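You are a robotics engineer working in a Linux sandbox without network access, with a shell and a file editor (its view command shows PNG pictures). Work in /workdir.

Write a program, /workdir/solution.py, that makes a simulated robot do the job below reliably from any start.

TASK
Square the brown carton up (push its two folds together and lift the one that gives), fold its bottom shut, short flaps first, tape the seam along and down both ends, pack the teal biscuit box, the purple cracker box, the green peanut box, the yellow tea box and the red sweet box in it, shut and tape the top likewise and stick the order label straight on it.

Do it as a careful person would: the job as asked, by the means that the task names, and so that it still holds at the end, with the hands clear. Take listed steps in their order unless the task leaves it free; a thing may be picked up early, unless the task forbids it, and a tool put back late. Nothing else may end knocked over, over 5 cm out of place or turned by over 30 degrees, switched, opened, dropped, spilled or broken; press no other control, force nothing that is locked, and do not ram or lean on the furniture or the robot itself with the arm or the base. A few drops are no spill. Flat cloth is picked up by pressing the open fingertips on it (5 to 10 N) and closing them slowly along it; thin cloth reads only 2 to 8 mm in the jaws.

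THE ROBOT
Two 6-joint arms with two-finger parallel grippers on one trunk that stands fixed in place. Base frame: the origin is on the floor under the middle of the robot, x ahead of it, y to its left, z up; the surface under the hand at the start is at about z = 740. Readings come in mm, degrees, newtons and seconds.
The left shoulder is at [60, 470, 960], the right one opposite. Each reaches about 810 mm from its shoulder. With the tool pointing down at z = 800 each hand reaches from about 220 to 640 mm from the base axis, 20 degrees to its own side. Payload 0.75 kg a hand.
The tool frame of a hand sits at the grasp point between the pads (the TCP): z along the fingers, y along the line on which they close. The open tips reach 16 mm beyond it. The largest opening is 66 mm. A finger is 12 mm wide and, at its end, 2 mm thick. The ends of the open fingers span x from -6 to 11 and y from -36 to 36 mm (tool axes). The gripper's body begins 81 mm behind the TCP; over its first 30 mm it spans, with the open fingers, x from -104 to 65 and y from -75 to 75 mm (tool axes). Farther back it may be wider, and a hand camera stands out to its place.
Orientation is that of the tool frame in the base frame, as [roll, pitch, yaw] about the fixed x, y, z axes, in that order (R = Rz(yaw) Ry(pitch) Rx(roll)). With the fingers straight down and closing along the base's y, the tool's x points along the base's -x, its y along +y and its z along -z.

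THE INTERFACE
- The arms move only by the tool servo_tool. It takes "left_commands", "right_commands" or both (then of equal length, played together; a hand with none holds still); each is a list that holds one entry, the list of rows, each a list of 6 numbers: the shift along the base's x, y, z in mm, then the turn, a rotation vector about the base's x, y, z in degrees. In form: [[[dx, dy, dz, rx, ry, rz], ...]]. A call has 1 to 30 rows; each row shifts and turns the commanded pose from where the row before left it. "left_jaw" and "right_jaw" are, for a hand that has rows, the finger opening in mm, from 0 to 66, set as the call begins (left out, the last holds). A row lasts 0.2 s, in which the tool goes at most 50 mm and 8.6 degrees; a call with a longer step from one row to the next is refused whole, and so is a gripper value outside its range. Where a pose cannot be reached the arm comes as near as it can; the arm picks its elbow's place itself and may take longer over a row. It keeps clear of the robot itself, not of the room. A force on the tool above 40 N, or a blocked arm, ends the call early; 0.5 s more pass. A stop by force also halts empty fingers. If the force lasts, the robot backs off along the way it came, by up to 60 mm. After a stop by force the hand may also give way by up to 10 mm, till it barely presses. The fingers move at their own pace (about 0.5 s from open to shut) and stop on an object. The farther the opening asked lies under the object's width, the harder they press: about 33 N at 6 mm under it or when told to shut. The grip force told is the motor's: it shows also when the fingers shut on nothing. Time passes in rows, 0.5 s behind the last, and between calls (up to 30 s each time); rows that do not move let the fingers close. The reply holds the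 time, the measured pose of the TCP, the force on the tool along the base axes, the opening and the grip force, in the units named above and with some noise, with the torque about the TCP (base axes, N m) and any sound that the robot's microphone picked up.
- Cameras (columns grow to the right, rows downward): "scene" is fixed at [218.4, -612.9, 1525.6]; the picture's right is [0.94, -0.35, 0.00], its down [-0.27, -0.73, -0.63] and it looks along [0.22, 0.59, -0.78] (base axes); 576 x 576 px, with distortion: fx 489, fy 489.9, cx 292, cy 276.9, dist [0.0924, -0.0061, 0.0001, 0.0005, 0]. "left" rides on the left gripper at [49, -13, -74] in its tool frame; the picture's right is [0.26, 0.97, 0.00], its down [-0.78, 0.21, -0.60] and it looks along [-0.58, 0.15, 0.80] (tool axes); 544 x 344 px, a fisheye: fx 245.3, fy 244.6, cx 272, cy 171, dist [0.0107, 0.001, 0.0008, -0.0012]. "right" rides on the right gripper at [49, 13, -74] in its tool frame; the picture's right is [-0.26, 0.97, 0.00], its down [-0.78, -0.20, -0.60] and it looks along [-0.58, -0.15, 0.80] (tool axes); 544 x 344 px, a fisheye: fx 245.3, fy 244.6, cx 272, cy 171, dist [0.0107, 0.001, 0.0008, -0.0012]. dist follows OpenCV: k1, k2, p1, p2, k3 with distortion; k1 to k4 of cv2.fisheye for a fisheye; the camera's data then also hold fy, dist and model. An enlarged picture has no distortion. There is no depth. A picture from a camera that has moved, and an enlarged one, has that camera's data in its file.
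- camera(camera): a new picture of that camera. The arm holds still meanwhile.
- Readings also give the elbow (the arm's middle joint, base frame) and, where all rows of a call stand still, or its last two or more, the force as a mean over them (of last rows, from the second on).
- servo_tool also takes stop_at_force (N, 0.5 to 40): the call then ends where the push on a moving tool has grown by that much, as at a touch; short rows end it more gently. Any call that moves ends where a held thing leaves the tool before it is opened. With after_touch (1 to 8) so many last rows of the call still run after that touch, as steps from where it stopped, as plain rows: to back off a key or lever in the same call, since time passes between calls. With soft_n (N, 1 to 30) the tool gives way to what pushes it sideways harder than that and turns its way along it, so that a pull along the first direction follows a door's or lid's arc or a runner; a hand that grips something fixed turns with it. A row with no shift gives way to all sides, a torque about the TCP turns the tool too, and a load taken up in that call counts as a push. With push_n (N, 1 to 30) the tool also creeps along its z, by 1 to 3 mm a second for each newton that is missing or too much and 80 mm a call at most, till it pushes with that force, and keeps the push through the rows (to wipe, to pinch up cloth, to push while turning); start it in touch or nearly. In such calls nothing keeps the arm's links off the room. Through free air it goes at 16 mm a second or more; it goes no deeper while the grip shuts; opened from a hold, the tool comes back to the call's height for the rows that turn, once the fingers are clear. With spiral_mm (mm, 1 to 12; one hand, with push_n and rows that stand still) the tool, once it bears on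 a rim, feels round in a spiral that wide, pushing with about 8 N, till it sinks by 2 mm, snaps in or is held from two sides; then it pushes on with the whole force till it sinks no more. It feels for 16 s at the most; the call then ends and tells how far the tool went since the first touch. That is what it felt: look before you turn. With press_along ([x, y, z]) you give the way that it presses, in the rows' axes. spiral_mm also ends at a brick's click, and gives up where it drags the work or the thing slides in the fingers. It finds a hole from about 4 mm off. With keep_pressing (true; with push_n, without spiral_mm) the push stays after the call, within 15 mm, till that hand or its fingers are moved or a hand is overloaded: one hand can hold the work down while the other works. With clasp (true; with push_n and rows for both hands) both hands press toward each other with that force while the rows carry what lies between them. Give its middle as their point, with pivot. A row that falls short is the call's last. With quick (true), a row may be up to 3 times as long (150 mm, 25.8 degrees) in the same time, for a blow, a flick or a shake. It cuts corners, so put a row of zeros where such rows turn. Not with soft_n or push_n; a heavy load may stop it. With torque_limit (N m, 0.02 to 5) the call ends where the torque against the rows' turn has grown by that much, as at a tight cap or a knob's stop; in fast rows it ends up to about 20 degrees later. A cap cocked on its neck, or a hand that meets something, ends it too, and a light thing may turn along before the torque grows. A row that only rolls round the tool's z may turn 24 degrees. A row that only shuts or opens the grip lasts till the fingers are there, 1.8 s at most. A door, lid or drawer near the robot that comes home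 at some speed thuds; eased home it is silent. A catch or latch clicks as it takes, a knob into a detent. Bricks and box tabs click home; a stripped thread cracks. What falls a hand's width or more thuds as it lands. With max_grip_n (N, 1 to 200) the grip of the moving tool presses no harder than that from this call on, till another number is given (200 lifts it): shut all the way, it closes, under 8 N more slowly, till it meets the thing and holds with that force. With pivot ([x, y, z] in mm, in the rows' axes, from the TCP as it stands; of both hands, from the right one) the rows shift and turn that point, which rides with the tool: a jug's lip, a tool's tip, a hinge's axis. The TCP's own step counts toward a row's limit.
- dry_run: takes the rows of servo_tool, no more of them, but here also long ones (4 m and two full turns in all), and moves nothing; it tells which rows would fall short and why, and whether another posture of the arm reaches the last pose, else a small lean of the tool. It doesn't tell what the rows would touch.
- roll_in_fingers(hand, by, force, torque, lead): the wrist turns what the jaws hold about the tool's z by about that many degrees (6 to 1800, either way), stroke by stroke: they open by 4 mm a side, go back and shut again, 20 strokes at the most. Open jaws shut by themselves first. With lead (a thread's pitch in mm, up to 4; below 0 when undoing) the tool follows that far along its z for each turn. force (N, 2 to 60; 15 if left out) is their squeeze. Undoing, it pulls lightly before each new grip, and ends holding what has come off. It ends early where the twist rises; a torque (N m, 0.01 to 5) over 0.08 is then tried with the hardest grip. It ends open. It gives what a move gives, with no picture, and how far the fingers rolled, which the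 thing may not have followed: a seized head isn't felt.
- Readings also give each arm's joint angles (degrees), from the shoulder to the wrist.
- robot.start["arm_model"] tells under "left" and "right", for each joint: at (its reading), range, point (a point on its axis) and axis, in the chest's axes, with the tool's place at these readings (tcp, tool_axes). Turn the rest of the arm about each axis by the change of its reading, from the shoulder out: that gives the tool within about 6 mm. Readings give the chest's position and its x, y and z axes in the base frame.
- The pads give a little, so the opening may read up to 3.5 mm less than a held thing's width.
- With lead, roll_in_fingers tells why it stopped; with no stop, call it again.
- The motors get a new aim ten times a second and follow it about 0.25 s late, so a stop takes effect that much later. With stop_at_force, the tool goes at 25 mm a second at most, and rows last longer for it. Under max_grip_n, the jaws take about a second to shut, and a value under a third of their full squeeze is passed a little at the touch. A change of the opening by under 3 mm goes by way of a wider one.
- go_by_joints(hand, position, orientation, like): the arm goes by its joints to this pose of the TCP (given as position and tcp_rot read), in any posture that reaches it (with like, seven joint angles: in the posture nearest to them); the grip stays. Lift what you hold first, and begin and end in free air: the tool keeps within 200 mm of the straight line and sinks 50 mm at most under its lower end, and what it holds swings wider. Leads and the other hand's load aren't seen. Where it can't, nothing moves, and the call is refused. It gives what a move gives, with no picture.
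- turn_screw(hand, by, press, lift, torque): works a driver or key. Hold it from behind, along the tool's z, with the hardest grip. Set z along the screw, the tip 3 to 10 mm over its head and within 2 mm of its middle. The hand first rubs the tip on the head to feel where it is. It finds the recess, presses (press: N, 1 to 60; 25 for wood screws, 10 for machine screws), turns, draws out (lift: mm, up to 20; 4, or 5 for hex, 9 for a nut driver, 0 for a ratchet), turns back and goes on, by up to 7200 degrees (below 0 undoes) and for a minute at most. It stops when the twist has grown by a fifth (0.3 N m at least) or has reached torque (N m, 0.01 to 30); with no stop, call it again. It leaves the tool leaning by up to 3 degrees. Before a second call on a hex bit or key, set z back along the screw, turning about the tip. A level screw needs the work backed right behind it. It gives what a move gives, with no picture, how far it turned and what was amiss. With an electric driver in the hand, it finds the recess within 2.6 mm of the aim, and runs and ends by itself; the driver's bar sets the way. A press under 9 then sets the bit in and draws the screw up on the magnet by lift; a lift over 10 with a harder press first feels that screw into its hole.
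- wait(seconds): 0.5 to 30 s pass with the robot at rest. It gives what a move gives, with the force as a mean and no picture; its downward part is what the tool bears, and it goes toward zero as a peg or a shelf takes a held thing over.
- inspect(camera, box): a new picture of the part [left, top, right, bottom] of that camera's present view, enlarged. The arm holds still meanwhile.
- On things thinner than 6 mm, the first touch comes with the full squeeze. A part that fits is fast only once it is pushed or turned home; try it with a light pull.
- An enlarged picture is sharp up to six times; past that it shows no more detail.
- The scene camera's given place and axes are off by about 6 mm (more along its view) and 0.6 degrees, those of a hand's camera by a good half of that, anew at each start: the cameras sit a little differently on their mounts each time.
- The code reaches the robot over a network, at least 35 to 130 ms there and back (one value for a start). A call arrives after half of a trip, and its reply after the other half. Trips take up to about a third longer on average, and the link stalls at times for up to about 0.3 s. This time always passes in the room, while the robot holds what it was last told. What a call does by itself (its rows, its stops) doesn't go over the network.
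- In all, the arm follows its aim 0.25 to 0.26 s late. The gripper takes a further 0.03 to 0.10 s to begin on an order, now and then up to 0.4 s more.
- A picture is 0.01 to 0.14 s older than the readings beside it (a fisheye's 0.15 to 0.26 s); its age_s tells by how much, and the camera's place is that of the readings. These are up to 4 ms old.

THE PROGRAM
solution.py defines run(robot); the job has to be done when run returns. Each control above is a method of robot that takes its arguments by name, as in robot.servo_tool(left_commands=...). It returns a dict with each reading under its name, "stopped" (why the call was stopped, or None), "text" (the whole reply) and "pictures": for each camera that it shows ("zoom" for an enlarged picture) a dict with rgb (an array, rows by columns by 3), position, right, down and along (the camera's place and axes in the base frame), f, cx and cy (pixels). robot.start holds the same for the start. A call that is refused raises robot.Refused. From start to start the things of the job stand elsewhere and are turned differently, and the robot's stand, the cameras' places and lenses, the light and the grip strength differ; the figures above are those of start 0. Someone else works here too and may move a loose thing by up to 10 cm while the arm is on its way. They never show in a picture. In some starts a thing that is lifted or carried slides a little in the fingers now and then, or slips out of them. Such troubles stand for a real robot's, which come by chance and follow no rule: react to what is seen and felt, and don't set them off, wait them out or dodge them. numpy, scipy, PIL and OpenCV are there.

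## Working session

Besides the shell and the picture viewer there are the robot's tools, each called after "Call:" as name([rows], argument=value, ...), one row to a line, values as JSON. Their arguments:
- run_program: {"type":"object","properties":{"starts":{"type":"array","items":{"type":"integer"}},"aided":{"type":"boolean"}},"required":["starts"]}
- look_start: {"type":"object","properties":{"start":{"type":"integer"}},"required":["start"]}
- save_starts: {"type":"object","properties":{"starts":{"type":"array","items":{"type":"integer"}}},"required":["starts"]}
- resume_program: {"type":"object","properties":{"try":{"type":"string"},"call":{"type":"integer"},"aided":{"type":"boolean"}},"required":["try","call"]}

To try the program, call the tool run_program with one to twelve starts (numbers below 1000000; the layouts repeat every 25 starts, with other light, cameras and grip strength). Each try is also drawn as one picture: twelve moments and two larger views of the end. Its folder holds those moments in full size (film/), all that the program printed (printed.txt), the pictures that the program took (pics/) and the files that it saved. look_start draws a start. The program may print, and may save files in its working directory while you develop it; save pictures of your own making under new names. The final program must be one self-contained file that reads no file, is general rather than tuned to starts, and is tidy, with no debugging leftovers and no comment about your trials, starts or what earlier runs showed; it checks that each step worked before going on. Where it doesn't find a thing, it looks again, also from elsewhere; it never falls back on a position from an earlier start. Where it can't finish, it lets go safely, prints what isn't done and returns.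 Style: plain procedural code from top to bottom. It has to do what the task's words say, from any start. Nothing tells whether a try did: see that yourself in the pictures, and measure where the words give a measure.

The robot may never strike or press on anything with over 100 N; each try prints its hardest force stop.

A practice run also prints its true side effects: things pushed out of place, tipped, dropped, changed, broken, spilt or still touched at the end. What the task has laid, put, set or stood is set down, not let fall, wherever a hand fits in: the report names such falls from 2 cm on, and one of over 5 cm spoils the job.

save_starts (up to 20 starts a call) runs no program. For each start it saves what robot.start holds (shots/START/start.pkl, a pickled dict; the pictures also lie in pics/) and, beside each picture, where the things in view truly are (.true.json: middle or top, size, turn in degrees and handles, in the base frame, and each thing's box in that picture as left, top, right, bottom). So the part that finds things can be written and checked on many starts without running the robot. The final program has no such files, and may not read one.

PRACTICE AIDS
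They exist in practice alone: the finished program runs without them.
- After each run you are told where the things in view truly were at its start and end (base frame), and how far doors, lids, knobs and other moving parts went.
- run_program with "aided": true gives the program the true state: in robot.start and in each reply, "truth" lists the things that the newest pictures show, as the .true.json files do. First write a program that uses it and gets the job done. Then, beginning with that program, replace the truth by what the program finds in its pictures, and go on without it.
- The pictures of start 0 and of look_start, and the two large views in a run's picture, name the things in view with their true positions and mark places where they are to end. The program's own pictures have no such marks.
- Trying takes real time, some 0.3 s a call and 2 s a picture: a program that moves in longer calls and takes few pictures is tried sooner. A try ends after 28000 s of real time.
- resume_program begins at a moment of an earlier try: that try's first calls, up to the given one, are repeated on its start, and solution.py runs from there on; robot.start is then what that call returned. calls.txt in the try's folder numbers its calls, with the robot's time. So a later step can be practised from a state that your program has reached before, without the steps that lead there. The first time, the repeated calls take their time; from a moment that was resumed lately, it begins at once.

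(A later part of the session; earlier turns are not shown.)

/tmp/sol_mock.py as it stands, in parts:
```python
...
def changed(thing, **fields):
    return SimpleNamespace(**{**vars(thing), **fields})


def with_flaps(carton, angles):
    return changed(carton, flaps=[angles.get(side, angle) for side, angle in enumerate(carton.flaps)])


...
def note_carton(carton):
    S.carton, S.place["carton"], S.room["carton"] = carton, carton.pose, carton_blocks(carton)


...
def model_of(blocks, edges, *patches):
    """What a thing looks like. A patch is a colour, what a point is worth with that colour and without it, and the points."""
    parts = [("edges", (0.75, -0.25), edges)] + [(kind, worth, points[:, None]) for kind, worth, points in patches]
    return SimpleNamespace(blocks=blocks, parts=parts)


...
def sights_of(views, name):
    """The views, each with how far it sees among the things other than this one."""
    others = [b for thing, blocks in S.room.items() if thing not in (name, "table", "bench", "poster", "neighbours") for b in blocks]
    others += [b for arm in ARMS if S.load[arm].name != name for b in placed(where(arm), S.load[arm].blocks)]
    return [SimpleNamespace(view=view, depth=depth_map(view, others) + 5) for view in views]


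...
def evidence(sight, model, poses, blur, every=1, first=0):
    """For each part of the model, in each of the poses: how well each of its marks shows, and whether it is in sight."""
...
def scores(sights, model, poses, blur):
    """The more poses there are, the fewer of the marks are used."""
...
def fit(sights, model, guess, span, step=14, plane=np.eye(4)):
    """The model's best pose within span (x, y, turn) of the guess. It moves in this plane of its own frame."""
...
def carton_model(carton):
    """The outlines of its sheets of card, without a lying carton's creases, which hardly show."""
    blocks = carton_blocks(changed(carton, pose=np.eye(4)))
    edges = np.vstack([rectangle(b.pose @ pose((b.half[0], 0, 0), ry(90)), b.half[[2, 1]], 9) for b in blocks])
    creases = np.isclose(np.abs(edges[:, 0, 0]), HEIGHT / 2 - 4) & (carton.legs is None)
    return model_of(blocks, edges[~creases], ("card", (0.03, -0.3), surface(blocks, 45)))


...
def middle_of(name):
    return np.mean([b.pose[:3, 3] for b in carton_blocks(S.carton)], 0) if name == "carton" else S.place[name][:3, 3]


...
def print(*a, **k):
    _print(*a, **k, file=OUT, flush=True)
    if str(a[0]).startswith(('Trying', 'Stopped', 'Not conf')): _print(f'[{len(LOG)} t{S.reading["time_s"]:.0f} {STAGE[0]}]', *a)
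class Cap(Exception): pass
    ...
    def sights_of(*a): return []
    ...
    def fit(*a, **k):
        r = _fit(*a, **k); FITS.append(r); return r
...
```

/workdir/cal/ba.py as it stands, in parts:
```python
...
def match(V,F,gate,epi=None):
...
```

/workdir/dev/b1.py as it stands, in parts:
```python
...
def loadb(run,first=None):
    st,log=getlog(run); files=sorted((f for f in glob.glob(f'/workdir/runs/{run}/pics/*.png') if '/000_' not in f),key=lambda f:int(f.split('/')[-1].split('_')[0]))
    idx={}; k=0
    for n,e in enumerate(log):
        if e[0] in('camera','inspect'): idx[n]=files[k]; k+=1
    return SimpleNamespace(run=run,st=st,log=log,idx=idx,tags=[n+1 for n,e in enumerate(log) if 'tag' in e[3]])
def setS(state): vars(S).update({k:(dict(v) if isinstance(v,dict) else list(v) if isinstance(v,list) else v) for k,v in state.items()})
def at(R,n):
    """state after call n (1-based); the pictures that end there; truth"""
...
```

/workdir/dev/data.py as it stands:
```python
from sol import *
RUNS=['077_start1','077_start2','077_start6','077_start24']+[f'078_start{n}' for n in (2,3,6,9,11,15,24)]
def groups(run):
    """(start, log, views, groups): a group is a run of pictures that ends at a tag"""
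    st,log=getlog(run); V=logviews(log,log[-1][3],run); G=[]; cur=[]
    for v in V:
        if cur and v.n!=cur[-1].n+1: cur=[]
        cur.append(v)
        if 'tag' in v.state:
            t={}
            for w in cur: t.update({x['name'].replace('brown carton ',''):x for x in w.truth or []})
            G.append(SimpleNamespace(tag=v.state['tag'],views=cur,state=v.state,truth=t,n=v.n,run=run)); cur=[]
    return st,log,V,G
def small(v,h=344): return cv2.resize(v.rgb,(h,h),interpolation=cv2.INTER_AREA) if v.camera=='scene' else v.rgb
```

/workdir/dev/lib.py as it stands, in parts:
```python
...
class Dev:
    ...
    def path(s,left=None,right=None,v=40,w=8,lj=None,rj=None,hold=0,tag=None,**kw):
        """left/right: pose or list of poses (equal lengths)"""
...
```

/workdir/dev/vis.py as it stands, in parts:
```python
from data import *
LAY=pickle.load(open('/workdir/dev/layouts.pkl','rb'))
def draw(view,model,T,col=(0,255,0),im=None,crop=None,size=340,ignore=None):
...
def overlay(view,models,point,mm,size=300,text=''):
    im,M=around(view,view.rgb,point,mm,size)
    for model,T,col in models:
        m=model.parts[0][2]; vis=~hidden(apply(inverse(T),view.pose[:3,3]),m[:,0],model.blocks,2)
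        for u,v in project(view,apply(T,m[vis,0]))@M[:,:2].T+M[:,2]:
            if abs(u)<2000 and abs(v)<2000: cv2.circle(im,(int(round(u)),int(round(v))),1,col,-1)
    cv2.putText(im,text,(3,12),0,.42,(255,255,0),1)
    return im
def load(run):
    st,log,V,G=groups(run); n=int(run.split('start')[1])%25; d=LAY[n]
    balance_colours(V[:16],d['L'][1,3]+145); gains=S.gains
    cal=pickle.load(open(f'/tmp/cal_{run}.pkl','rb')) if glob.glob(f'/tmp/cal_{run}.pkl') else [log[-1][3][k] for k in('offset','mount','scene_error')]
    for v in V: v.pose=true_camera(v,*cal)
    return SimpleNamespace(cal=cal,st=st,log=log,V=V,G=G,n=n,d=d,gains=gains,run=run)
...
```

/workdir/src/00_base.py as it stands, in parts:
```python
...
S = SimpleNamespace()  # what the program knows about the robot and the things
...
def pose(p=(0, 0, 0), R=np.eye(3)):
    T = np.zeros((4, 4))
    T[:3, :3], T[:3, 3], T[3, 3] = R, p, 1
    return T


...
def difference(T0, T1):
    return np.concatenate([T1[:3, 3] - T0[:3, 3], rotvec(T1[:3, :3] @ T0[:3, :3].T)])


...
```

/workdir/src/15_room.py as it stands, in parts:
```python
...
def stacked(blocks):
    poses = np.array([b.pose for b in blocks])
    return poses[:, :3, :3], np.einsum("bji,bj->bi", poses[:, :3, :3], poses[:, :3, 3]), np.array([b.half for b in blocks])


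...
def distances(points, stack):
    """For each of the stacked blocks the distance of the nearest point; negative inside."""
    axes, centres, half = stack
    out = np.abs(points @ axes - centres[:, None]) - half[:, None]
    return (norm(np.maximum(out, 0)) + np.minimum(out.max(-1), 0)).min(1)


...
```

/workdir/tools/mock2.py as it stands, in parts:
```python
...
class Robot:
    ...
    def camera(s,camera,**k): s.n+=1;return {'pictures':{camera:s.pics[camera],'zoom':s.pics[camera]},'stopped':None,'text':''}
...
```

```bash
cd /workdir; cat > tools/mk.sh <<'E'
#!/bin/bash
# mk.sh run from to [all]: the marks between two calls
f=$(ls /workdir/runs/$1/marks.txt)
awk -v a=$2 -v b=$3 -v all=$4 '{ if (match($0,/^ *[<[][0-9]+[]>]/)) {s=substr($0,RSTART,RLENGTH); gsub(/[^0-9]/,"",s); n=s+0} else if (match($0,/ call [0-9]+/)) {n=substr($0,RSTART+6,RLENGTH-6)+0}; if (n>=a && n<=b && (all!="" || $0 ~ /^(==|  <|Trying|Stopped|   ->)|STOP/)) print substr($0,1,210)}' $f
E
chmod +x tools/mk.sh; tools/mk.sh 080_start104 60 262; tools/mk.sh 080_start105 470 760
```

```text
  <67> carton s ok [50, 53, 18, 26, 14, 22, 13, 15, 15, 23, -14, -8] 0.46/0.6 1.00/0.3 [402. -45.] h-12 angle 90 moved -31,-4,-12 err 0,6,0.2 TRUE h-12 angle 92 2.5s
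== best_place [] call 67 t 136 cpu 39
   -> [395. -50.] 148
== stand_up [] call 67 t 136 cpu 41
  <71> carton sr ok [97, 98] 0.54/0.8 0.96/0.6 [402. -45.] h-12 angle 90 moved -0,0,0 err 0,6,0.3 TRUE h-12 angle 92 0.6s
  <81> carton s ok [78, 80, 3, 8, 38, 43] 0.50/0.5 0.96/0.4 [406. -32.] h147 legs 74 [0, 0, 0, 0] moved 11,18,-1 err 1,3,0.3 TRUE h147 legs 74 [0, 0, 0, 0] 1.2s
  <82> carton s ok [80, 80] 0.50/0.5 0.96/0.4 [406. -32.] h148 legs 74 [0, 0, 0, 0] moved 0,0,0 err 1,3,0.6 TRUE h147 legs 74 [0, 0, 0, 0] 0.5s
== fold_short_flap [0] call 82 t 173 cpu 45
  <84> carton s ok [56, 58] 0.56/0.3 0.95/0.2 [406. -34.] h146 legs 74 [0, 0, 0, 0] moved -0,-2,-1 err -0,1,-0.3 TRUE h147 legs 74 [0, 0, 0, 1] 0.5s
  [91] STOP stopped in row 6 (right hand): the held thing left the tool; the commanded pose is now the measured one
  <96> carton s ok [48, 55, 52, 55] 0.46/0.4 0.87/0.3 [385. -36.] h169 legs 74 [90, 0, 0, 0] moved -20,-2,23 err -22,-1,20.5 TRUE h149 legs 74 [99, 0, 0, 1] 0.7s
== fold_short_flap [1] call 96 t 209 cpu 47
  <98> carton s ok [43, 45] 0.42/0.4 0.97/0.3 [408. -32.] h147 legs 74 [90, 0, 0, 0] moved 23,5,-22 err 1,4,-1.3 TRUE h149 legs 74 [99, 0, 0, 1] 0.5s
Trying again: the carton is not where it was.
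== recover [] call 98 t 213 cpu 48
  <104> carton s ok [66, 67] 0.45/0.5 0.96/0.4 [408. -32.] h147 legs 74 [90, 0, 0, 0] moved -0,-0,0 err 2,2,-1.5 TRUE h149 legs 74 [0, 0, 0, 0] 0.5s
== fold_short_flap [1] call 104 t 223 cpu 49
  <106> carton s ok [35, 36] 0.40/0.3 0.96/0.3 [410. -31.] h147 legs 74 [90, 0, 0, 0] moved 1,1,-1 err 2,5,-1.7 TRUE h148 legs 74 [99, 0, 0, 1] 0.5s
  [113] STOP stopped in row 6 (right hand): the held thing left the tool; the commanded pose is now the measured one
  <120> carton sr ok [78, 81, 69, 65] 0.44/0.6 0.93/0.5 [407. -31.] h146 legs 74 [90, 90, 0, 0] moved -2,0,-1 err 2,4,-1.6 TRUE h148 legs 74 [90, 94, 0, 1] 0.8s
== best_place [] call 120 t 258 cpu 51
   -> [395. -50.] 148
== slide_carton [] call 120 t 258 cpu 52
  <130> carton sl ok [55, 56] 0.38/0.6 0.94/0.5 [406. -32.] h146 legs 74 [90, 90, 0, 0] moved -1,-1,-0 err 1,3,-2.3 TRUE h148 legs 74 [90, 94, 0, 0] 0.6s
  <139> carton s ok [68, 71, 68, 70] 0.45/0.5 0.98/0.3 [393. -50.] h148 legs 74 [90, 90, 0, 0] moved -2,0,0 err 2,3,-1.4 TRUE h150 legs 74 [90, 0, 0, 0] 0.7s
== fold_long_flap [2] call 139 t 297 cpu 55
  <143> carton s ok [50, 51] 0.49/0.3 0.99/0.2 [393. -52.] h147 legs 74 [90, 90, 0, 0] moved -1,-2,-1 err 0,2,-2.3 TRUE h150 legs 74 [90, 94, 0, 1] 0.5s
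  <149> carton s NO [-6, 2, 0, -6, 2] 0.30/0.3 0.68/0.2 [393. -52.] h147 legs 74 [90, 90, 52, 0] moved 0,0,0 err 2,6,-2.2 TRUE h150 legs 74 [90, 94, 52, 1] 1.1s
== peer [] call 149 t 318 cpu 58
  <156> carton rs ok [121, 129, 86, 121, 129] 0.50/0.8 0.97/0.5 [390. -57.] h150 legs 74 [90, 90, 52, 0] moved -3,-5,3 err -37,67,59.8 TRUE h90 legs 74 [0, 0, 52, 0] 2.7s
== fold_long_flap [3] call 156 t 336 cpu 61
  <158> carton s ok [50, 51] 0.55/0.2 0.95/0.2 [392. -55.] h148 legs 74 [90, 90, 52, 0] moved 2,2,-1 err 1,4,-1.2 TRUE h150 legs 74 [90, 94, 52, 1] 0.5s
== hold_flaps [] call 161 t 350 cpu 62
  <167> carton sl ok [58, 61] 0.48/0.4 0.93/0.2 [380. -70.] h151 legs 74 [90, 90, 73, 80] moved -12,-15,2 err -3,2,1.0 TRUE h150 legs 74 [90, 93, 70, 78] 0.6s
  <175> carton s ok [40, 42, 32, 31] 0.54/0.2 1.00/0.1 [384. -61.] h152 legs 74 [90, 90, 90, 90] moved 4,9,1 err -3,3,1.9 TRUE h150 legs 74 [92, 93, 90, 90] 0.7s
== fetch_gun [] call 175 t 365 cpu 64
  <181> gun slr ok [198] 0.75/1.4 0.97/1.6 [ 476. -264.] h3 moved -1,-0,0 err 3,2,0.9 0.5s
  <193> held gun 121 [array([0.7, 0.9]), array([1. , 0.9])] [-47.1 -17.4 -13. ] beta 49
== tape_seam [] call 193 t 389 cpu 65
  <197> carton s ok [77, 78] 0.50/0.5 0.97/0.2 [387. -64.] h150 legs 74 [90, 90, 90, 90] moved 3,-2,-1 err -0,1,0.5 TRUE h150 legs 74 [92, 93, 90, 90] 0.5s
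  <202> held gun 79 [array([0.6, 1.3]), array([0.5, 1.1])] [-50.5 -17.2 -10.5] beta 49
  <213> held gun 83 [array([0.7, 1. ]), array([0.4, 0.9])] [-50.9 -17.2 -13.7] beta 49
  <226> held gun 135 [array([0.8, 1. ]), array([1. , 0.9])] [-53.  -17.5 -11.7] beta 48
== put_gun_back [] call 235 t 464 cpu 67
  <245> carton s ok [80, 83, 79] 0.45/0.6 0.99/0.3 [384. -65.] h151 legs 74 [90, 90, 90, 90] moved -3,-1,1 err -1,1,1.1 TRUE h150 legs 74 [94, 0, 90, 0] 0.5s
== peer [] call 246 t 488 cpu 69
== peer [] call 250 t 500 cpu 69
  <255> carton s ok [81, 81] 0.45/0.6 0.98/0.3 [383. -65.] h151 legs 74 [90, 90, 90, 90] moved -1,0,0 err -2,1,1.4 TRUE h150 legs 74 [94, 0, 90, 0] 0.5s
== best_place [] call 255 t 510 cpu 69
Trying again: there is no good place for the carton.
== recover [] call 255 t 510 cpu 101
  <258> carton s ok [81, 84] 0.46/0.6 0.98/0.3 [384. -65.] h151 legs 74 [90, 90, 90, 90] moved 0,-0,-0 err -2,1,1.2 TRUE h150 legs 74 [94, 0, 90, 0] 0.5s
== best_place [] call 258 t 541 cpu 102
Trying again: there is no good place for the carton.
== recover [] call 258 t 541 cpu 133
  <261> carton s ok [85, 85] 0.46/0.6 0.99/0.3 [384. -64.] h151 legs 74 [90, 90, 90, 90] moved 0,1,0 err -1,2,1.2 TRUE h150 legs 74 [94, 0, 90, 0] 0.5s
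== best_place [] call 261 t 573 cpu 133
Stopped: there is no good place for the carton. Not done: turning it over, packing the boxes, shutting and taping its top, labelling it.
== recover [] call 261 t 573 cpu 163
  <480> carton sr ok [70, 72, 68, 59] 0.43/0.6 0.93/0.5 [417. -28.] h144 legs 0 [90, 90, 0, 0] moved 2,-1,-0 err 1,2,-0.2 TRUE h144 legs 0 [87, 90, -1, 1] 0.7s
== fold_long_flap [2] call 480 t 845 cpu 119
  <484> carton s ok [51, 52] 0.48/0.4 0.98/0.3 [417. -26.] h146 legs 0 [90, 90, 0, 0] moved -0,3,2 err 1,5,1.8 TRUE h144 legs 0 [87, 90, -1, 1] 0.4s
  <490> carton s ok [10, 18, 19, 10, 18] 0.33/0.4 0.88/0.3 [359.  57.] h-180 legs 0 [90, 90, 52, 0] moved -58,83,34 err -52,92,36.0 TRUE h144 legs 0 [89, 90, 51, 1] 0.8s
== fold_long_flap [3] call 490 t 864 cpu 121
  <494> carton s ok [51, 72] 0.61/0.3 0.99/0.2 [409. -32.] h144 legs 0 [90, 90, 52, 0] moved 50,-89,-36 err -2,2,-0.2 TRUE h144 legs 0 [89, 90, 51, 1] 0.4s
Trying again: the carton is not where it was.
== recover [] call 494 t 872 cpu 122
  <500> carton s ok [91, 91] 0.54/0.5 0.99/0.4 [409. -32.] h144 legs 0 [90, 90, 52, 0] moved 0,0,0 0.4s
== fold_long_flap [2] call 500 t 884 cpu 122
  <504> carton s ok [49, 50] 0.46/0.4 1.00/0.3 [412. -30.] h146 legs 0 [90, 90, 52, 0] moved 4,2,2 err 2,5,2.0 TRUE h144 legs 0 [89, 90, 51, 1] 0.4s
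  <510> carton s ok [10, 18, 10, 18, 10, 18] 0.33/0.4 0.87/0.3 [359.  58.] h-179 legs 0 [90, 90, 52, 0] moved -54,88,34 err -49,95,35.9 TRUE h145 legs 0 [89, 90, 53, 1] 1.0s
== fold_long_flap [3] call 510 t 904 cpu 125
  <514> carton s ok [51, 75] 0.64/0.3 0.99/0.2 [405. -35.] h145 legs 0 [90, 90, 52, 0] moved 47,-93,-36 err -2,2,-0.0 TRUE h145 legs 0 [89, 90, 53, 1] 0.4s
Trying again: the carton is not where it was.
== recover [] call 514 t 912 cpu 126
  <520> carton s ok [93, 94] 0.55/0.5 0.99/0.4 [406. -34.] h144 legs 0 [90, 90, 52, 0] moved 0,1,-0 0.5s
== fold_long_flap [2] call 520 t 924 cpu 126
  <524> carton s ok [48, 50] 0.46/0.4 1.00/0.3 [409. -32.] h146 legs 0 [90, 90, 52, 0] moved 3,2,2 err 1,5,1.6 TRUE h145 legs 0 [89, 90, 53, 1] 0.5s
  <530> carton s ok [10, 18, 10, 18, 10, 18] 0.33/0.4 0.87/0.3 [359.  57.] h180 legs 0 [90, 90, 52, 0] moved -51,90,34 err -46,98,35.0 TRUE h145 legs 0 [89, 90, 53, 1] 1.0s
== fold_long_flap [3] call 530 t 944 cpu 129
  <534> carton s ok [63, 72] 0.62/0.3 0.99/0.2 [402. -38.] h145 legs 0 [90, 90, 52, 0] moved 44,-95,-35 err -3,2,-0.1 TRUE h145 legs 0 [89, 90, 53, 1] 0.5s
Trying again: the carton is not where it was.
== recover [] call 534 t 952 cpu 130
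  <540> carton s ok [95, 96] 0.55/0.5 1.00/0.4 [403. -38.] h145 legs 0 [90, 90, 52, 0] moved 0,1,-0 0.5s
== fold_long_flap [2] call 540 t 964 cpu 130
  <544> carton s ok [50, 52] 0.47/0.4 0.99/0.3 [406. -35.] h147 legs 0 [90, 90, 52, 0] moved 3,3,2 err 1,6,2.2 TRUE h145 legs 0 [89, 90, 53, 1] 0.5s
  <552> carton s ok [10, 18, 10, 18, 10, 18] 0.33/0.4 0.86/0.3 [359.  58.] h-180 legs 0 [90, 90, 52, 0] moved -47,92,33 err -43,101,35.5 TRUE h145 legs 0 [89, 90, 53, 1] 1.1s
== fold_long_flap [3] call 552 t 985 cpu 133
  <556> carton s ok [53, 70] 0.61/0.3 0.99/0.2 [401. -42.] h145 legs 0 [90, 90, 52, 0] moved 42,-99,-35 err -1,1,0.4 TRUE h145 legs 0 [89, 90, 53, 1] 0.5s
Trying again: the carton is not where it was.
== recover [] call 556 t 994 cpu 134
  <562> carton s ok [94, 98] 0.56/0.5 0.99/0.4 [400. -40.] h144 legs 0 [90, 90, 52, 0] moved -1,2,-1 0.5s
== fold_long_flap [2] call 562 t 1006 cpu 134
  <566> carton s ok [51, 52] 0.47/0.4 1.00/0.3 [403. -37.] h147 legs 0 [90, 90, 52, 0] moved 4,3,2 err 1,6,2.2 TRUE h145 legs 0 [89, 90, 53, 1] 0.4s
  <573> carton s ok [11, 19, 11, 19, 11, 19] 0.33/0.4 0.88/0.3 [359.  58.] h180 legs 0 [90, 90, 52, 0] moved -45,95,33 err -40,104,35.0 TRUE h145 legs 0 [89, 90, 53, 1] 1.0s
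== fold_long_flap [3] call 573 t 1026 cpu 137
  <577> carton s ok [64, 73] 0.63/0.3 0.98/0.2 [397. -44.] h145 legs 0 [90, 90, 52, 0] moved 38,-101,-35 err -2,2,-0.2 TRUE h145 legs 0 [89, 90, 53, 1] 0.5s
Trying again: the carton is not where it was.
== recover [] call 577 t 1034 cpu 138
  <583> carton s ok [97, 98] 0.56/0.5 0.99/0.4 [397. -44.] h144 legs 0 [90, 90, 52, 0] moved 0,0,-0 0.5s
== fold_long_flap [2] call 583 t 1046 cpu 138
  <587> carton s ok [53, 53] 0.48/0.4 1.00/0.3 [397. -44.] h145 legs 0 [90, 90, 52, 0] moved 0,0,0 err -2,3,-0.0 TRUE h145 legs 0 [89, 90, 53, 1] 0.5s
  <593> carton s ok [37, 38, 37, 38, 37, 38] 0.46/0.3 0.99/0.2 [393. -50.] h146 legs 0 [90, 90, 52, 0] moved -4,-6,2 err -3,-0,1.5 TRUE h145 legs 0 [89, 90, 53, 1] 1.1s
== fold_long_flap [3] call 593 t 1066 cpu 141
  <597> carton s ok [41, 42] 0.49/0.3 0.99/0.2 [393. -49.] h146 legs 0 [90, 90, 52, 0] moved 1,0,0 err -2,0,1.5 TRUE h145 legs 0 [89, 90, 53, 1] 0.4s
== hold_flaps [] call 600 t 1080 cpu 142
  <606> carton sl ok [41, 42] 0.38/0.5 0.93/0.3 [393. -56.] h146 legs 0 [90, 90, 73, 80] moved -0,-7,-0 err 2,0,-0.4 TRUE h146 legs 0 [89, 90, 78, 84] 0.7s
  <613> carton sl ok [36, 37, 24, 8] 0.38/0.5 0.91/0.2 [395. -55.] h145 legs 0 [90, 90, 90, 90] moved 2,2,-1 err 4,2,-1.6 TRUE h146 legs 0 [90, 90, 90, 90] 0.8s
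== fetch_gun [] call 613 t 1094 cpu 145
  <617> gun sr ok [127] 0.72/0.9 1.00/1.0 [ 571. -345.] h6 moved -3,2,1 err 5,4,1.4 0.4s
  <626> held gun 76 [array([0.8, 0.6]), array([1. , 0.5])] [-45.5 -17.7  -9.6] beta 53
== tape_seam [] call 626 t 1114 cpu 146
  <630> carton sl ok [80, 82] 0.43/0.7 0.98/0.4 [388. -52.] h146 legs 0 [90, 90, 90, 90] moved -7,3,1 err -4,4,-0.7 TRUE h147 legs 0 [0, 90, 90, 90] 0.7s
  <635> held gun 94 [array([0.6, 1.1]), array([0.6, 1. ])] [-49.9 -17.4  -6.4] beta 52
  <647> held gun 107 [array([0.7, 1.2]), array([0.5, 1.2])] [-53.5 -17.3  -6. ] beta 52
  <662> held gun 93 [array([0.6, 0.9]), array([0.9, 0.9])] [-46.1 -17.6 -16.4] beta 53
== put_gun_back [] call 670 t 1184 cpu 148
== peer [] call 683 t 1209 cpu 148
  <687> carton sr ok [43, 45, 53] 0.34/0.9 0.97/0.5 [393. -56.] h146 legs 0 [90, 90, 52, 52] moved 5,-4,0 0.7s
Trying again: the tape does not hold the flaps.
== recover [] call 687 t 1223 cpu 150
  <690> carton s ok [70, 71] 0.46/0.5 1.00/0.3 [393. -56.] h146 legs 0 [90, 90, 52, 52] moved 0,0,0 0.5s
== fold_long_flap [2] call 690 t 1225 cpu 150
  <694> carton s ok [37, 37] 0.40/0.4 0.98/0.2 [393. -55.] h146 legs 0 [90, 90, 52, 52] moved 0,1,0 err 2,2,-0.4 TRUE h146 legs 0 [90, 90, 90, 90] 0.5s
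  <700> carton s NO [-5, 3, -5, 3, -5, 3] 0.30/0.2 0.79/0.1 [393. -55.] h146 legs 0 [90, 90, 52, 52] moved 0,0,0 err 2,2,-0.4 TRUE h146 legs 0 [90, 90, 90, 90] 1.1s
== peer [] call 700 t 1245 cpu 153
  <707> carton rs ok [56, 65, 56, 65, 56, 65] 0.37/0.9 0.97/0.5 [393. -57.] h146 legs 0 [90, 90, 52, 52] moved -0,-2,0 3.4s
== fold_long_flap [3] call 707 t 1262 cpu 157
  <709> carton s ok [40, 40] 0.46/0.3 1.00/0.2 [393. -56.] h146 legs 0 [90, 90, 52, 52] moved -0,1,0 err 1,1,-0.4 TRUE h146 legs 0 [90, 90, 90, 90] 0.4s
== hold_flaps [] call 712 t 1277 cpu 157
  <718> carton sl ok [26, 26] 0.33/0.5 0.93/0.3 [395. -50.] h147 legs 0 [90, 90, 73, 80] moved 2,6,1 err 3,7,1.1 TRUE h146 legs 0 [90, 90, 90, 90] 0.6s
  <725> carton sl ok [16, 19, 11, 11] 0.32/0.5 0.90/0.2 [381. -54.] h142 legs 0 [90, 90, 90, 90] moved -14,-4,-5 err -11,3,-4.2 TRUE h146 legs 0 [90, 90, 90, 90] 0.7s
== fetch_gun [] call 725 t 1290 cpu 160
  <729> gun sr ok [125] 0.73/0.9 1.00/1.0 [ 568. -342.] h7 moved -3,2,1 err 4,5,1.0 0.3s
  <738> held gun 76 [array([0.7, 0.6]), array([1. , 0.5])] [-48.1 -17.6 -10.6] beta 53
== tape_seam [] call 738 t 1310 cpu 161
  <742> carton s ok [45, 47] 0.42/0.4 1.00/0.2 [393. -57.] h146 legs 0 [90, 90, 90, 90] moved 13,-3,4 err 2,-0,-0.5 TRUE h146 legs 0 [90, 90, 90, 90] 0.4s
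Stopped: the carton is not where it was. Not done: shutting and taping its top, labelling it.
== recover [] call 742 t 1316 cpu 161
== put_gun_back [] call 745 t 1322 cpu 161
```

```bash
cd /workdir; for r in runs/079_* runs/080_*; do echo $r $(stat -c %y $r/pics/000_scene.png | cut -c12-19) $(stat -c %y $r/marks.txt | cut -c12-19) $(stat -c %y $r/film.png | cut -c12-19) $(stat -c %w $r | cut -c12-19) calls $(wc -l < $r/calls.txt) pics $(ls $r/pics/*.png | wc -l) $(tail -1 $r/printed.txt | cut -c1-40); done; nproc; uptime
```

```text
runs/079_start100 00:00:00 05:04:33 00:00:00 04:36:08 calls 519 pics 133 end 987.5 cpu 130 in recover
runs/079_start101 00:00:00 05:07:53 00:00:00 04:36:11 calls 670 pics 147 end 1104.6 cpu 118 in put_box
runs/079_start102 00:00:00 04:56:43 00:00:00 04:35:26 calls 299 pics 92 end 598.2 cpu 107 in recover
runs/079_start103 00:00:00 04:50:24 00:00:00 04:36:55 calls 64 pics 44 end 294.4 cpu 257 in recover
runs/079_start106 00:00:00 05:20:25 00:00:00 04:36:54 calls 795 pics 188 FAILED in smooth_label call 794 t 1401.6
runs/079_start108 00:00:00 05:15:37 00:00:00 04:35:28 calls 806 pics 263 end 1334.2 cpu 214 in recover
runs/079_start109 00:00:00 05:01:23 00:00:00 04:36:12 calls 414 pics 146 end 790.6 cpu 146 in recover
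runs/079_start111 00:00:00 05:06:43 00:00:00 04:36:55 calls 521 pics 195 end 1014.9 cpu 182 in recover
runs/079_start115 00:00:00 04:43:24 00:00:00 04:36:57 calls 70 pics 27
runs/079_start118 00:00:00 04:57:05 00:00:00 04:36:10 calls 276 pics 86 end 545.7 cpu 125 in recover
runs/079_start119 00:00:00 05:11:45 00:00:00 04:35:28 calls 697 pics 194 end 1207.5 cpu 159 in recover
runs/079_start123 00:00:00 05:10:56 00:00:00 04:35:26 calls 607 pics 152 end 1112.5 cpu 289 in recover
runs/080_start104 00:00:00 06:08:15 00:00:00 05:50:10 calls 264 pics 73 end 604.9 cpu 164 in recover
runs/080_start105 00:00:00 06:33:12 00:00:00 05:50:10 calls 758 pics 184 end 1349.7 cpu 161 in put_gun_back
runs/080_start107 00:00:00 06:43:12 00:00:00 05:50:10 calls 981 pics 232 end 1624.0 cpu 177 in recover
runs/080_start110 00:00:00 06:27:48 00:00:00 05:50:10 calls 638 pics 156 end 1120.2 cpu 128 in smooth_label
2
 06:44:59 up 15:05,  0 users,  load average: 0.00, 0.04, 0.14
```

```bash
cd /workdir; tools/mk.sh 080_start107 100 140 | tail -22;  tools/mk.sh 080_start107 370 470 ; tools/mk.sh 080_start107 715 990 | grep -v "held gun" | cut -c1-170
```

```text
  <113> carton sr ok [112, 114, 106, 100] 0.47/0.8 0.92/0.6 [431. -72.] h141 legs 74 [90, 90, 0, 0] moved -5,1,0 err 1,1,-0.3 TRUE h141 legs 74 [93, 94, 0, 0] 0.7s
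== fold_long_flap [2] call 113 t 233 cpu 54
  <117> carton s ok [71, 71] 0.50/0.4 0.92/0.3 [431. -70.] h140 legs 74 [90, 90, 0, 0] moved -0,1,-1 err 1,2,-0.8 TRUE h141 legs 74 [93, 94, 0, 0] 0.5s
  <123> carton s ok [88, 89, 86, 88, 89] 0.50/0.5 0.99/0.3 [428. -73.] h140 legs 74 [90, 90, 52, 0] moved -3,-2,-1 err 0,3,-1.8 TRUE h141 legs 74 [93, 93, 52, 0] 0.8s
== fold_long_flap [3] call 123 t 253 cpu 56
  <127> carton s ok [92, 94] 0.48/0.6 0.97/0.4 [428. -72.] h139 legs 74 [90, 90, 52, 0] moved 0,0,-0 err 0,4,-2.1 TRUE h141 legs 74 [93, 93, 52, 0] 0.4s
== hold_flaps [] call 131 t 266 cpu 57
  <137> carton sl ok [68, 70] 0.42/0.6 0.96/0.4 [419. -88.] h142 legs 74 [90, 90, 73, 80] moved -10,-15,2 err 0,0,0.4 TRUE h141 legs 74 [93, 92, 74, 81] 0.7s
Trying again: the left hand cannot get at the long flaps.
== recover [] call 137 t 273 cpu 57
  <375> carton sl ok [79, 79] 0.45/0.7 0.93/0.6 [365.  -9.] h95 legs 0 [0, 0, 0, 0] moved 0,0,0 err -10,3,5.4 TRUE h89 legs 0 [0, 0, 0, 1] 0.6s
  <386> carton sl ok [84, 90] 0.47/0.7 0.90/0.7 [367.  -2.] h94 legs 0 [0, 0, 0, 0] moved 2,7,-0 err -8,3,4.4 TRUE h90 legs 0 [0, 0, 0, 1] 0.6s
== pack_box [] call 386 t 702 cpu 109
== pick_box ['left', 'yellow'] call 386 t 702 cpu 110
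  <390> yellow sl ok [149] 0.72/1.2 0.83/1.0 0.35/1.0 [670. 128.] h-57 moved -1,0,0 err -1,2,-0.5 0.4s
== put_box ['left', 'yellow'] call 395 t 714 cpu 110
Trying again: the robot refused: it found no way there; nothing moved.
== recover [] call 396 t 715 cpu 110
== put_box ['left', 'yellow'] call 397 t 717 cpu 110
== pack_box [] call 406 t 729 cpu 110
== pick_box ['left', 'yellow'] call 406 t 729 cpu 111
  <410> yellow sl ok [151] 0.74/1.2 0.82/1.0 0.35/1.0 [672. 126.] h-56 moved 2,-2,1 err -1,1,-0.5 0.4s
== put_box ['left', 'yellow'] call 415 t 741 cpu 111
Trying again: the robot refused: it found no way there; nothing moved.
== recover [] call 416 t 742 cpu 111
== put_box ['left', 'yellow'] call 417 t 744 cpu 111
== pack_box [] call 426 t 756 cpu 111
== pick_box ['left', 'yellow'] call 426 t 756 cpu 112
  <430> yellow sl ok [151] 0.74/1.2 0.82/1.0 0.35/1.0 [673. 126.] h-55 moved 1,0,1 err -1,0,-0.4 0.4s
== put_box ['left', 'yellow'] call 437 t 770 cpu 112
Trying again: the robot refused: it found no way there; nothing moved.
== recover [] call 438 t 771 cpu 113
  [439] STOP stopped in row 7 (left hand): the held thing left the tool; the commanded pose is now the measured one
== put_box ['left', 'yellow'] call 439 t 774 cpu 113
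== pack_box [] call 448 t 786 cpu 113
== pick_box ['left', 'yellow'] call 448 t 786 cpu 113
  <452> yellow sl ok [33] 0.30/0.7 0.72/0.6 0.41/0.6 [588. 210.] h-106 moved -85,84,-50 err 34,16,-40.6 0.4s
Trying again: the yellow box is not where it was.
== recover [] call 452 t 792 cpu 114
== pack_box [] call 457 t 800 cpu 114
== pick_box ['left', 'yellow'] call 457 t 800 cpu 114
  <461> yellow sl ok [63] 0.27/1.0 0.80/0.8 0.30/0.8 [567. 221.] h-108 moved -22,11,-2 err 13,27,-42.7 0.4s
Trying again: the fingers missed the yellow box.
== recover [] call 469 t 813 cpu 114
  <716> carton sl ok [70, 70] 0.50/0.5 0.94/0.3 [406. -62.] h139 legs 0 [90, 90, 90, 90] moved 2,0,-1 err 0,1,-0.2 TRUE h140 legs 0 [0, 91, 90, 90] 0.6s
Trying again: the right arm does not reach.
== recover [] call 742 t 1238 cpu 152
== put_gun_back [] call 745 t 1244 cpu 152
  <760> carton sr ok [111, 112, 98] 0.45/0.9 1.00/0.5 [408. -62.] h138 legs 0 [90, 90, 90, 90] moved 2,-0,-1 err 3,1,-1.1 TRUE h139 legs 0 [92, 91, 90, 0] 0.6s
== best_place [] call 760 t 1271 cpu 153
   -> [415. -50.] 148
== slide_carton [] call 760 t 1271 cpu 157
  <767> carton sl ok [40, 41] 0.39/0.5 0.92/0.3 [407. -63.] h138 legs 0 [90, 90, 90, 90] moved -0,-1,0 err 2,-1,-0.7 TRUE h139 legs 0 [92, 91, 90, 90] 0.6s
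  <777> carton s ok [66, 67, 67, 67] 0.40/0.7 1.00/0.4 [411. -55.] h146 legs 0 [90, 90, 90, 90] moved -4,-5,-2 err -1,3,-0.3 TRUE h146 legs 0 [92, 91, 90, 0] 0.7s
== hold_flaps [] call 777 t 1303 cpu 159
  <783> carton slr ok [133, 134] 0.40/1.4 0.97/0.7 [415. -57.] h145 legs 0 [90, 90, 90, 90] moved 4,-2,-1 err 3,1,-1.3 TRUE h146 legs 0 [92, 91, 90, 90] 0.8s
  <790> carton sl ok [72, 73] 0.39/0.9 0.95/0.5 [413. -57.] h146 legs 0 [90, 90, 90, 90] moved -2,0,1 err 1,1,-0.7 TRUE h146 legs 0 [0, 91, 90, 90] 0.7s
== fetch_gun [] call 790 t 1319 cpu 161
  <796> gun slr ok [187] 0.61/1.4 0.93/2.1 [ 519. -398.] h-2 moved 4,-4,-1 err 2,3,0.8 0.4s
== tape_seam [] call 805 t 1339 cpu 162
  <809> carton sl ok [41, 42] 0.41/0.4 0.93/0.3 [413. -57.] h146 legs 0 [90, 90, 90, 90] moved 0,0,0 err 1,1,-0.4 TRUE h146 legs 0 [0, 91, 90, 90] 0.7s
== put_gun_back [] call 847 t 1408 cpu 164
== peer [] call 861 t 1433 cpu 165
  <865> carton srr ok [103, 99, 109] 0.40/1.1 1.00/0.7 [415. -58.] h145 legs 0 [90, 90, 52, 52] moved 2,-1,-1 err 3,1,-0.6 TRUE h146 legs 0 [92, 91, 90, 0] 0.8s
Trying again: the tape does not hold the flaps.
== recover [] call 865 t 1444 cpu 166
  <870> carton sr ok [124, 125] 0.49/0.8 1.00/0.5 [415. -57.] h145 legs 0 [90, 90, 52, 52] moved -0,1,0 err 3,2,-0.6 TRUE h146 legs 0 [92, 91, 90, 0] 0.6s
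== fold_long_flap [2] call 870 t 1448 cpu 167
  <874> carton s ok [47, 49] 0.44/0.4 0.99/0.2 [410. -56.] h146 legs 0 [90, 90, 52, 52] moved -5,1,1 err -2,3,0.4 TRUE h146 legs 0 [92, 91, 90, 90] 0.4s
  <881> carton s ok [71, 71, 71, 71, 71, 71] 0.49/0.5 1.00/0.3 [410. -55.] h146 legs 0 [90, 90, 52, 52] moved 0,1,-0 err -2,4,0.0 TRUE h146 legs 0 [92, 91, 90, 90] 0.9s
== fold_long_flap [3] call 881 t 1468 cpu 169
  <885> carton s ok [80, 80] 0.50/0.5 1.00/0.3 [410. -55.] h146 legs 0 [90, 90, 52, 52] moved 0,0,0 err -2,4,0.0 TRUE h146 legs 0 [92, 91, 90, 90] 0.4s
== hold_flaps [] call 890 t 1483 cpu 170
  <896> carton sl ok [40, 40] 0.36/0.6 0.95/0.3 [413. -57.] h146 legs 0 [90, 90, 73, 80] moved 2,-2,0 err 1,1,0.0 TRUE h146 legs 0 [92, 91, 90, 90] 0.6s
  <904> carton sl ok [61, 61, 45, 45] 0.40/0.7 0.93/0.4 [410. -58.] h147 legs 0 [90, 90, 90, 90] moved -3,-1,1 err -2,-0,1.5 TRUE h146 legs 0 [92, 91, 90, 90] 0.7s
== fetch_gun [] call 904 t 1498 cpu 172
  <908> gun sr ok [160] 0.58/1.4 0.96/1.7 [ 517. -396.] h-3 moved -2,2,-1 err 0,3,0.8 0.3s
== tape_seam [] call 917 t 1517 cpu 173
  <921> carton sl ok [34, 35] 0.38/0.4 0.92/0.2 [412. -58.] h146 legs 0 [90, 90, 90, 90] moved 3,1,-1 err 0,0,-0.1 TRUE h146 legs 0 [0, 91, 90, 90] 0.6s
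== put_gun_back [] call 960 t 1587 cpu 175
== peer [] call 974 t 1611 cpu 176
  <978> carton srr ok [98, 96, 108] 0.40/1.1 1.00/0.7 [415. -58.] h145 legs 0 [90, 90, 52, 52] moved 3,-0,-1 err 3,1,-1.0 TRUE h146 legs 0 [92, 91, 90, 0] 0.7s
Stopped: the tape does not hold the flaps. Not done: shutting and taping its top, labelling it.
== recover [] call 978 t 1622 cpu 177
```

```bash
cd /workdir; cat > /tmp/v5.py <<'E'
import sys; sys.path.insert(0,'/workdir/dev')
from vis import *
from b1 import *
ims=[]
for run,n,ns in (('080_start105',687,(683,)),('080_start107',865,(861,))):
    R=loadb(run); V=[v for k in range(n-14,n+1) if R.log[k-1][0] in('camera','inspect') for v in at(R,k)[-1:]]; at(R,n); c=S.carton; c=with_flaps(c,{2:90,3:90}); o=with_flaps(c,{2:52,3:52}); si=sights_of(V,'carton')
    for v,s in list(zip(V,si))[-3:]:
        print(run,v.camera,[round(float(scores([s],carton_model(k),c.pose[None],2)[0])) for k in (c,o)])
        ims.append(overlay(v,[(carton_model(c),c.pose,(0,255,0)),(carton_model(o),c.pose,(255,0,0))],middle_of('carton'),380,480))
put(ims,3)
E
timeout 100 python3 /tmp/v5.py
```

```text
080_start105 scene [33, 35]
080_start105 right [-36, -26]
080_start107 scene [60, 64]
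080_start107 right [39, 40]
080_start107 right [3, -6]
```

View /workdir/view/m.png

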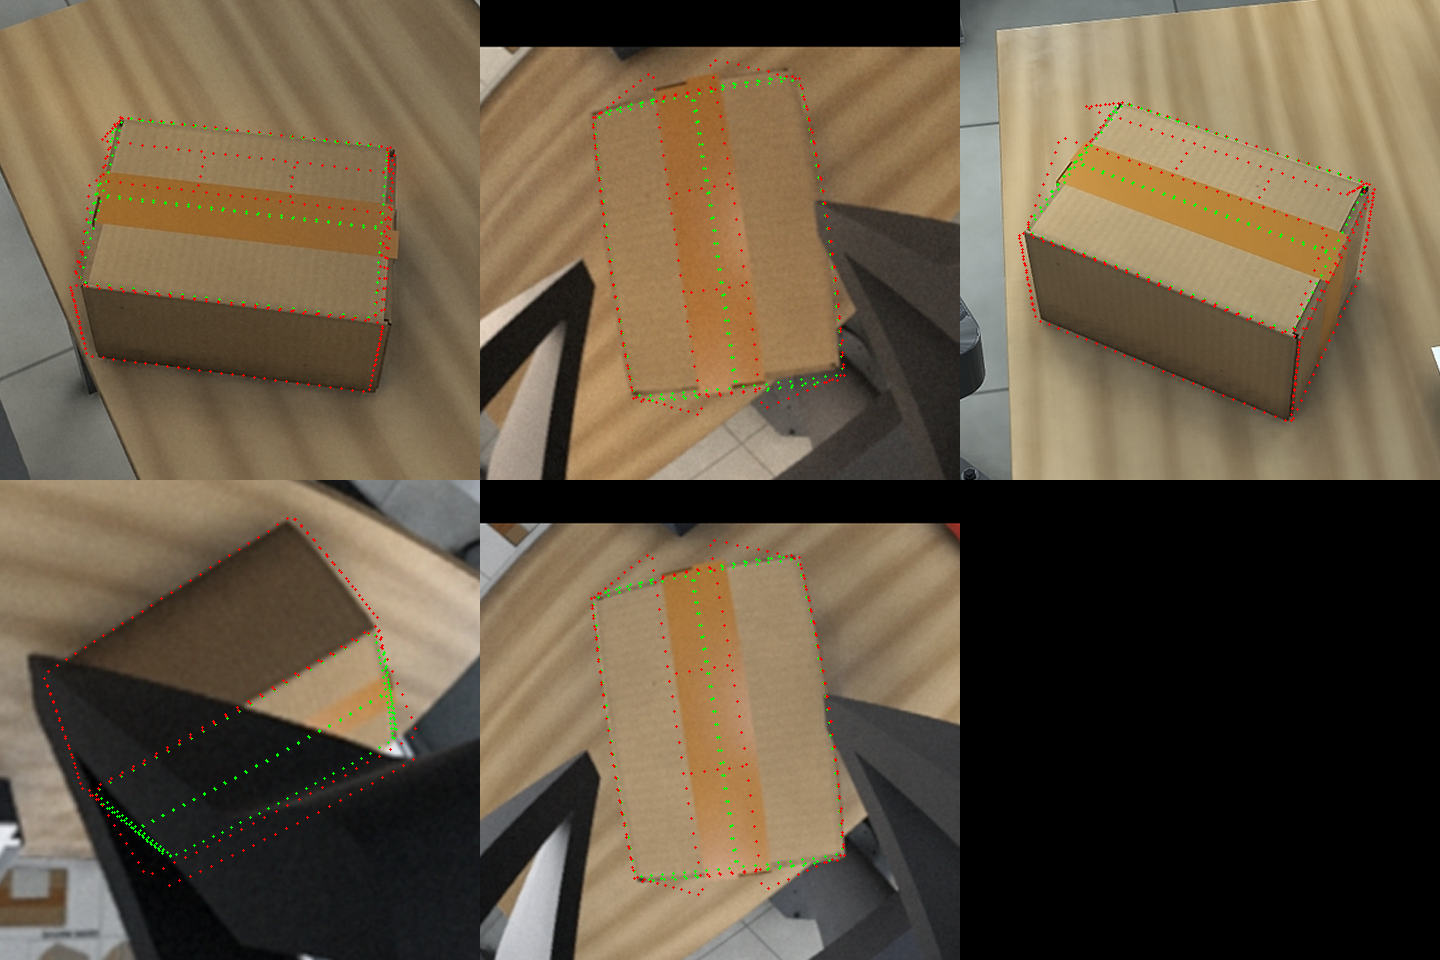

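```bash
cd /workdir; sed -e "s/for run in B1:/for run in ['080_start104','080_start105','080_start107','080_start110']:/" -e "s#dev/cset.pkl#dev/cset2.pkl#" /tmp/mkset.py > /tmp/mkset2.py; timeout 250 python3 /tmp/mkset2.py 2>&1 | grep -v -i warn
cat > /tmp/own.py <<'E'
import sys; sys.path.insert(0,'/workdir/dev')
from b1 import *
def own(si,a,b,T):
    ma,mb=carton_model(a),carton_model(b); e=ma.parts[0][2]
    m=model_of(ma.blocks,e[cKDTree(mb.parts[0][2][:,0]).query(e[:,0])[0]>12])
    if not len(m.parts[0][2]): return 0,0
    sh,cl=map(np.array,zip(*(evidence(s,m,T[None],2)[0] for s in si)))
    return (sh*cl).sum()/max(cl.sum(),1),cl.sum()
out=[]
D=pickle.load(open(f'/workdir/dev/{sys.argv[1]}.pkl','rb'))
for d in D:
    c=d['true']
    if c.legs is None or d['bad']: continue
    f=c.flaps; snap=lambda a,opts:min(opts,key=lambda o:abs(o-a))
    if max(f[2:])>60 and min(f[2:])>85: f=[90,90,90,90]
    elif max(f[2:])>60: continue
    f=[snap(f[0],(0,45,90)),snap(f[1],(0,45,90)),snap(f[2],(0,52,90)),snap(f[3],(0,52,90))]
    if f[2]>0: f[:2]=90,90
    if abs(difference(d['state']['carton'].pose,c.pose)[5])>12 and d['run'][-3:]!='105': continue
    setS(d['state']); c=changed(c,flaps=f); note_carton(c)
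    V=[v for v in d['views'] if distances(v.pose[None,:3,3],stacked(S.room['carton'])).min()>70]; si=sights_of(V,'carton')
    R={(0,0,0,0):[{0:90},{0:45}],(90,0,0,0):[{0:0},{0:45},{1:90}],(90,90,0,0):[{1:0},{1:45},{2:52}],(90,90,52,0):[{2:0},{3:52}],(90,90,90,90):[{2:52,3:52},{3:0,2:52}],(90,90,52,52):[{2:90,3:90}]}.get(tuple(f),[])
    r=fit(si,carton_model(c),c.pose,(10,10,2),5)
    for ch in R:
        o=with_flaps(c,ch); ro=fit(si,carton_model(o),r.pose,(10,10,2),5)
        out.append((d['run'][-3:],d['n'],''.join(v.camera[0] for v in V),tuple(f),str(ch),r.score,ro.score,*own(si,c,o,r.pose),*own(si,o,c,ro.pose)))
    for v in d['views']: v.maps={}
pickle.dump(out,open(f'/tmp/own_{sys.argv[1]}.pkl','wb'))
E
export OMP_NUM_THREADS=1; (timeout 280 python3 /tmp/own.py cset & timeout 280 python3 /tmp/own.py cset2; wait)
cat > /tmp/own2.py <<'E'
import pickle,collections,numpy as np
np.set_printoptions(precision=2,suppress=True,linewidth=200)
O=pickle.load(open('/tmp/own_cset.pkl','rb'))+pickle.load(open('/tmp/own_cset2.pkl','rb')); G=collections.defaultdict(list)
for o in O: G[o[3],o[4]].append(o)
for k,v in sorted(G.items()):
    a=np.array([o[5:] for o in v]); p=lambda x:np.percentile(x,(0,10,50,90,100))
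    print(k,len(v),'\n   dscore',p(a[:,0]-a[:,1]).round(),'eTrue',p(a[:,2]),'n',np.median(a[:,3]),'eFalse',p(a[:,4]),'n',np.median(a[:,5]))
E
python3 /tmp/own2.py
```

```text
sed: can't read /tmp/mkset.py: No such file or directory
Traceback (most recent call last):
  File "/tmp/own.py", line 10, in <module>
    D=pickle.load(open(f'/workdir/dev/{sys.argv[1]}.pkl','rb'))
                  ~~~~^^^^^^^^^^^^^^^^^^^^^^^^^^^^^^^^^^^^^^^^
FileNotFoundError: [Errno 2] No such file or directory: '/workdir/dev/cset2.pkl'
Traceback (most recent call last):
  File "/tmp/own2.py", line 3, in <module>
    O=pickle.load(open('/tmp/own_cset.pkl','rb'))+pickle.load(open('/tmp/own_cset2.pkl','rb')); G=collections.defaultdict(list)
                                                              ~~~~^^^^^^^^^^^^^^^^^^^^^^^^^^^
FileNotFoundError: [Errno 2] No such file or directory: '/tmp/own_cset2.pkl'
```

```bash
cd /workdir; ls /tmp/*.py /tmp/*.pkl 2>/dev/null | head; ls tools dev; python3 - <<'E'
import re
print(sum(1 for _ in open('/workdir/solution.py')))
E
```

```text
/tmp/a.py
/tmp/b.py
/tmp/c.py
/tmp/c1.py
/tmp/c2.py
/tmp/c3.py
/tmp/c4.py
/tmp/c5.py
/tmp/c6.py
/tmp/c7.py
dev:
__pycache__
b1.py
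cset.pkl
data.py
layout.py
layouts.pkl
lib.py
sol.py
stubs.py
tail.py
top.py
tset.pkl
vis.py

tools:
build.py
edit1.py
last.py
layouts.py
mk.sh
mock.py
mock2.py
mockall.sh
montage.py
mres.sh
roller.py
trace.py
2840
```

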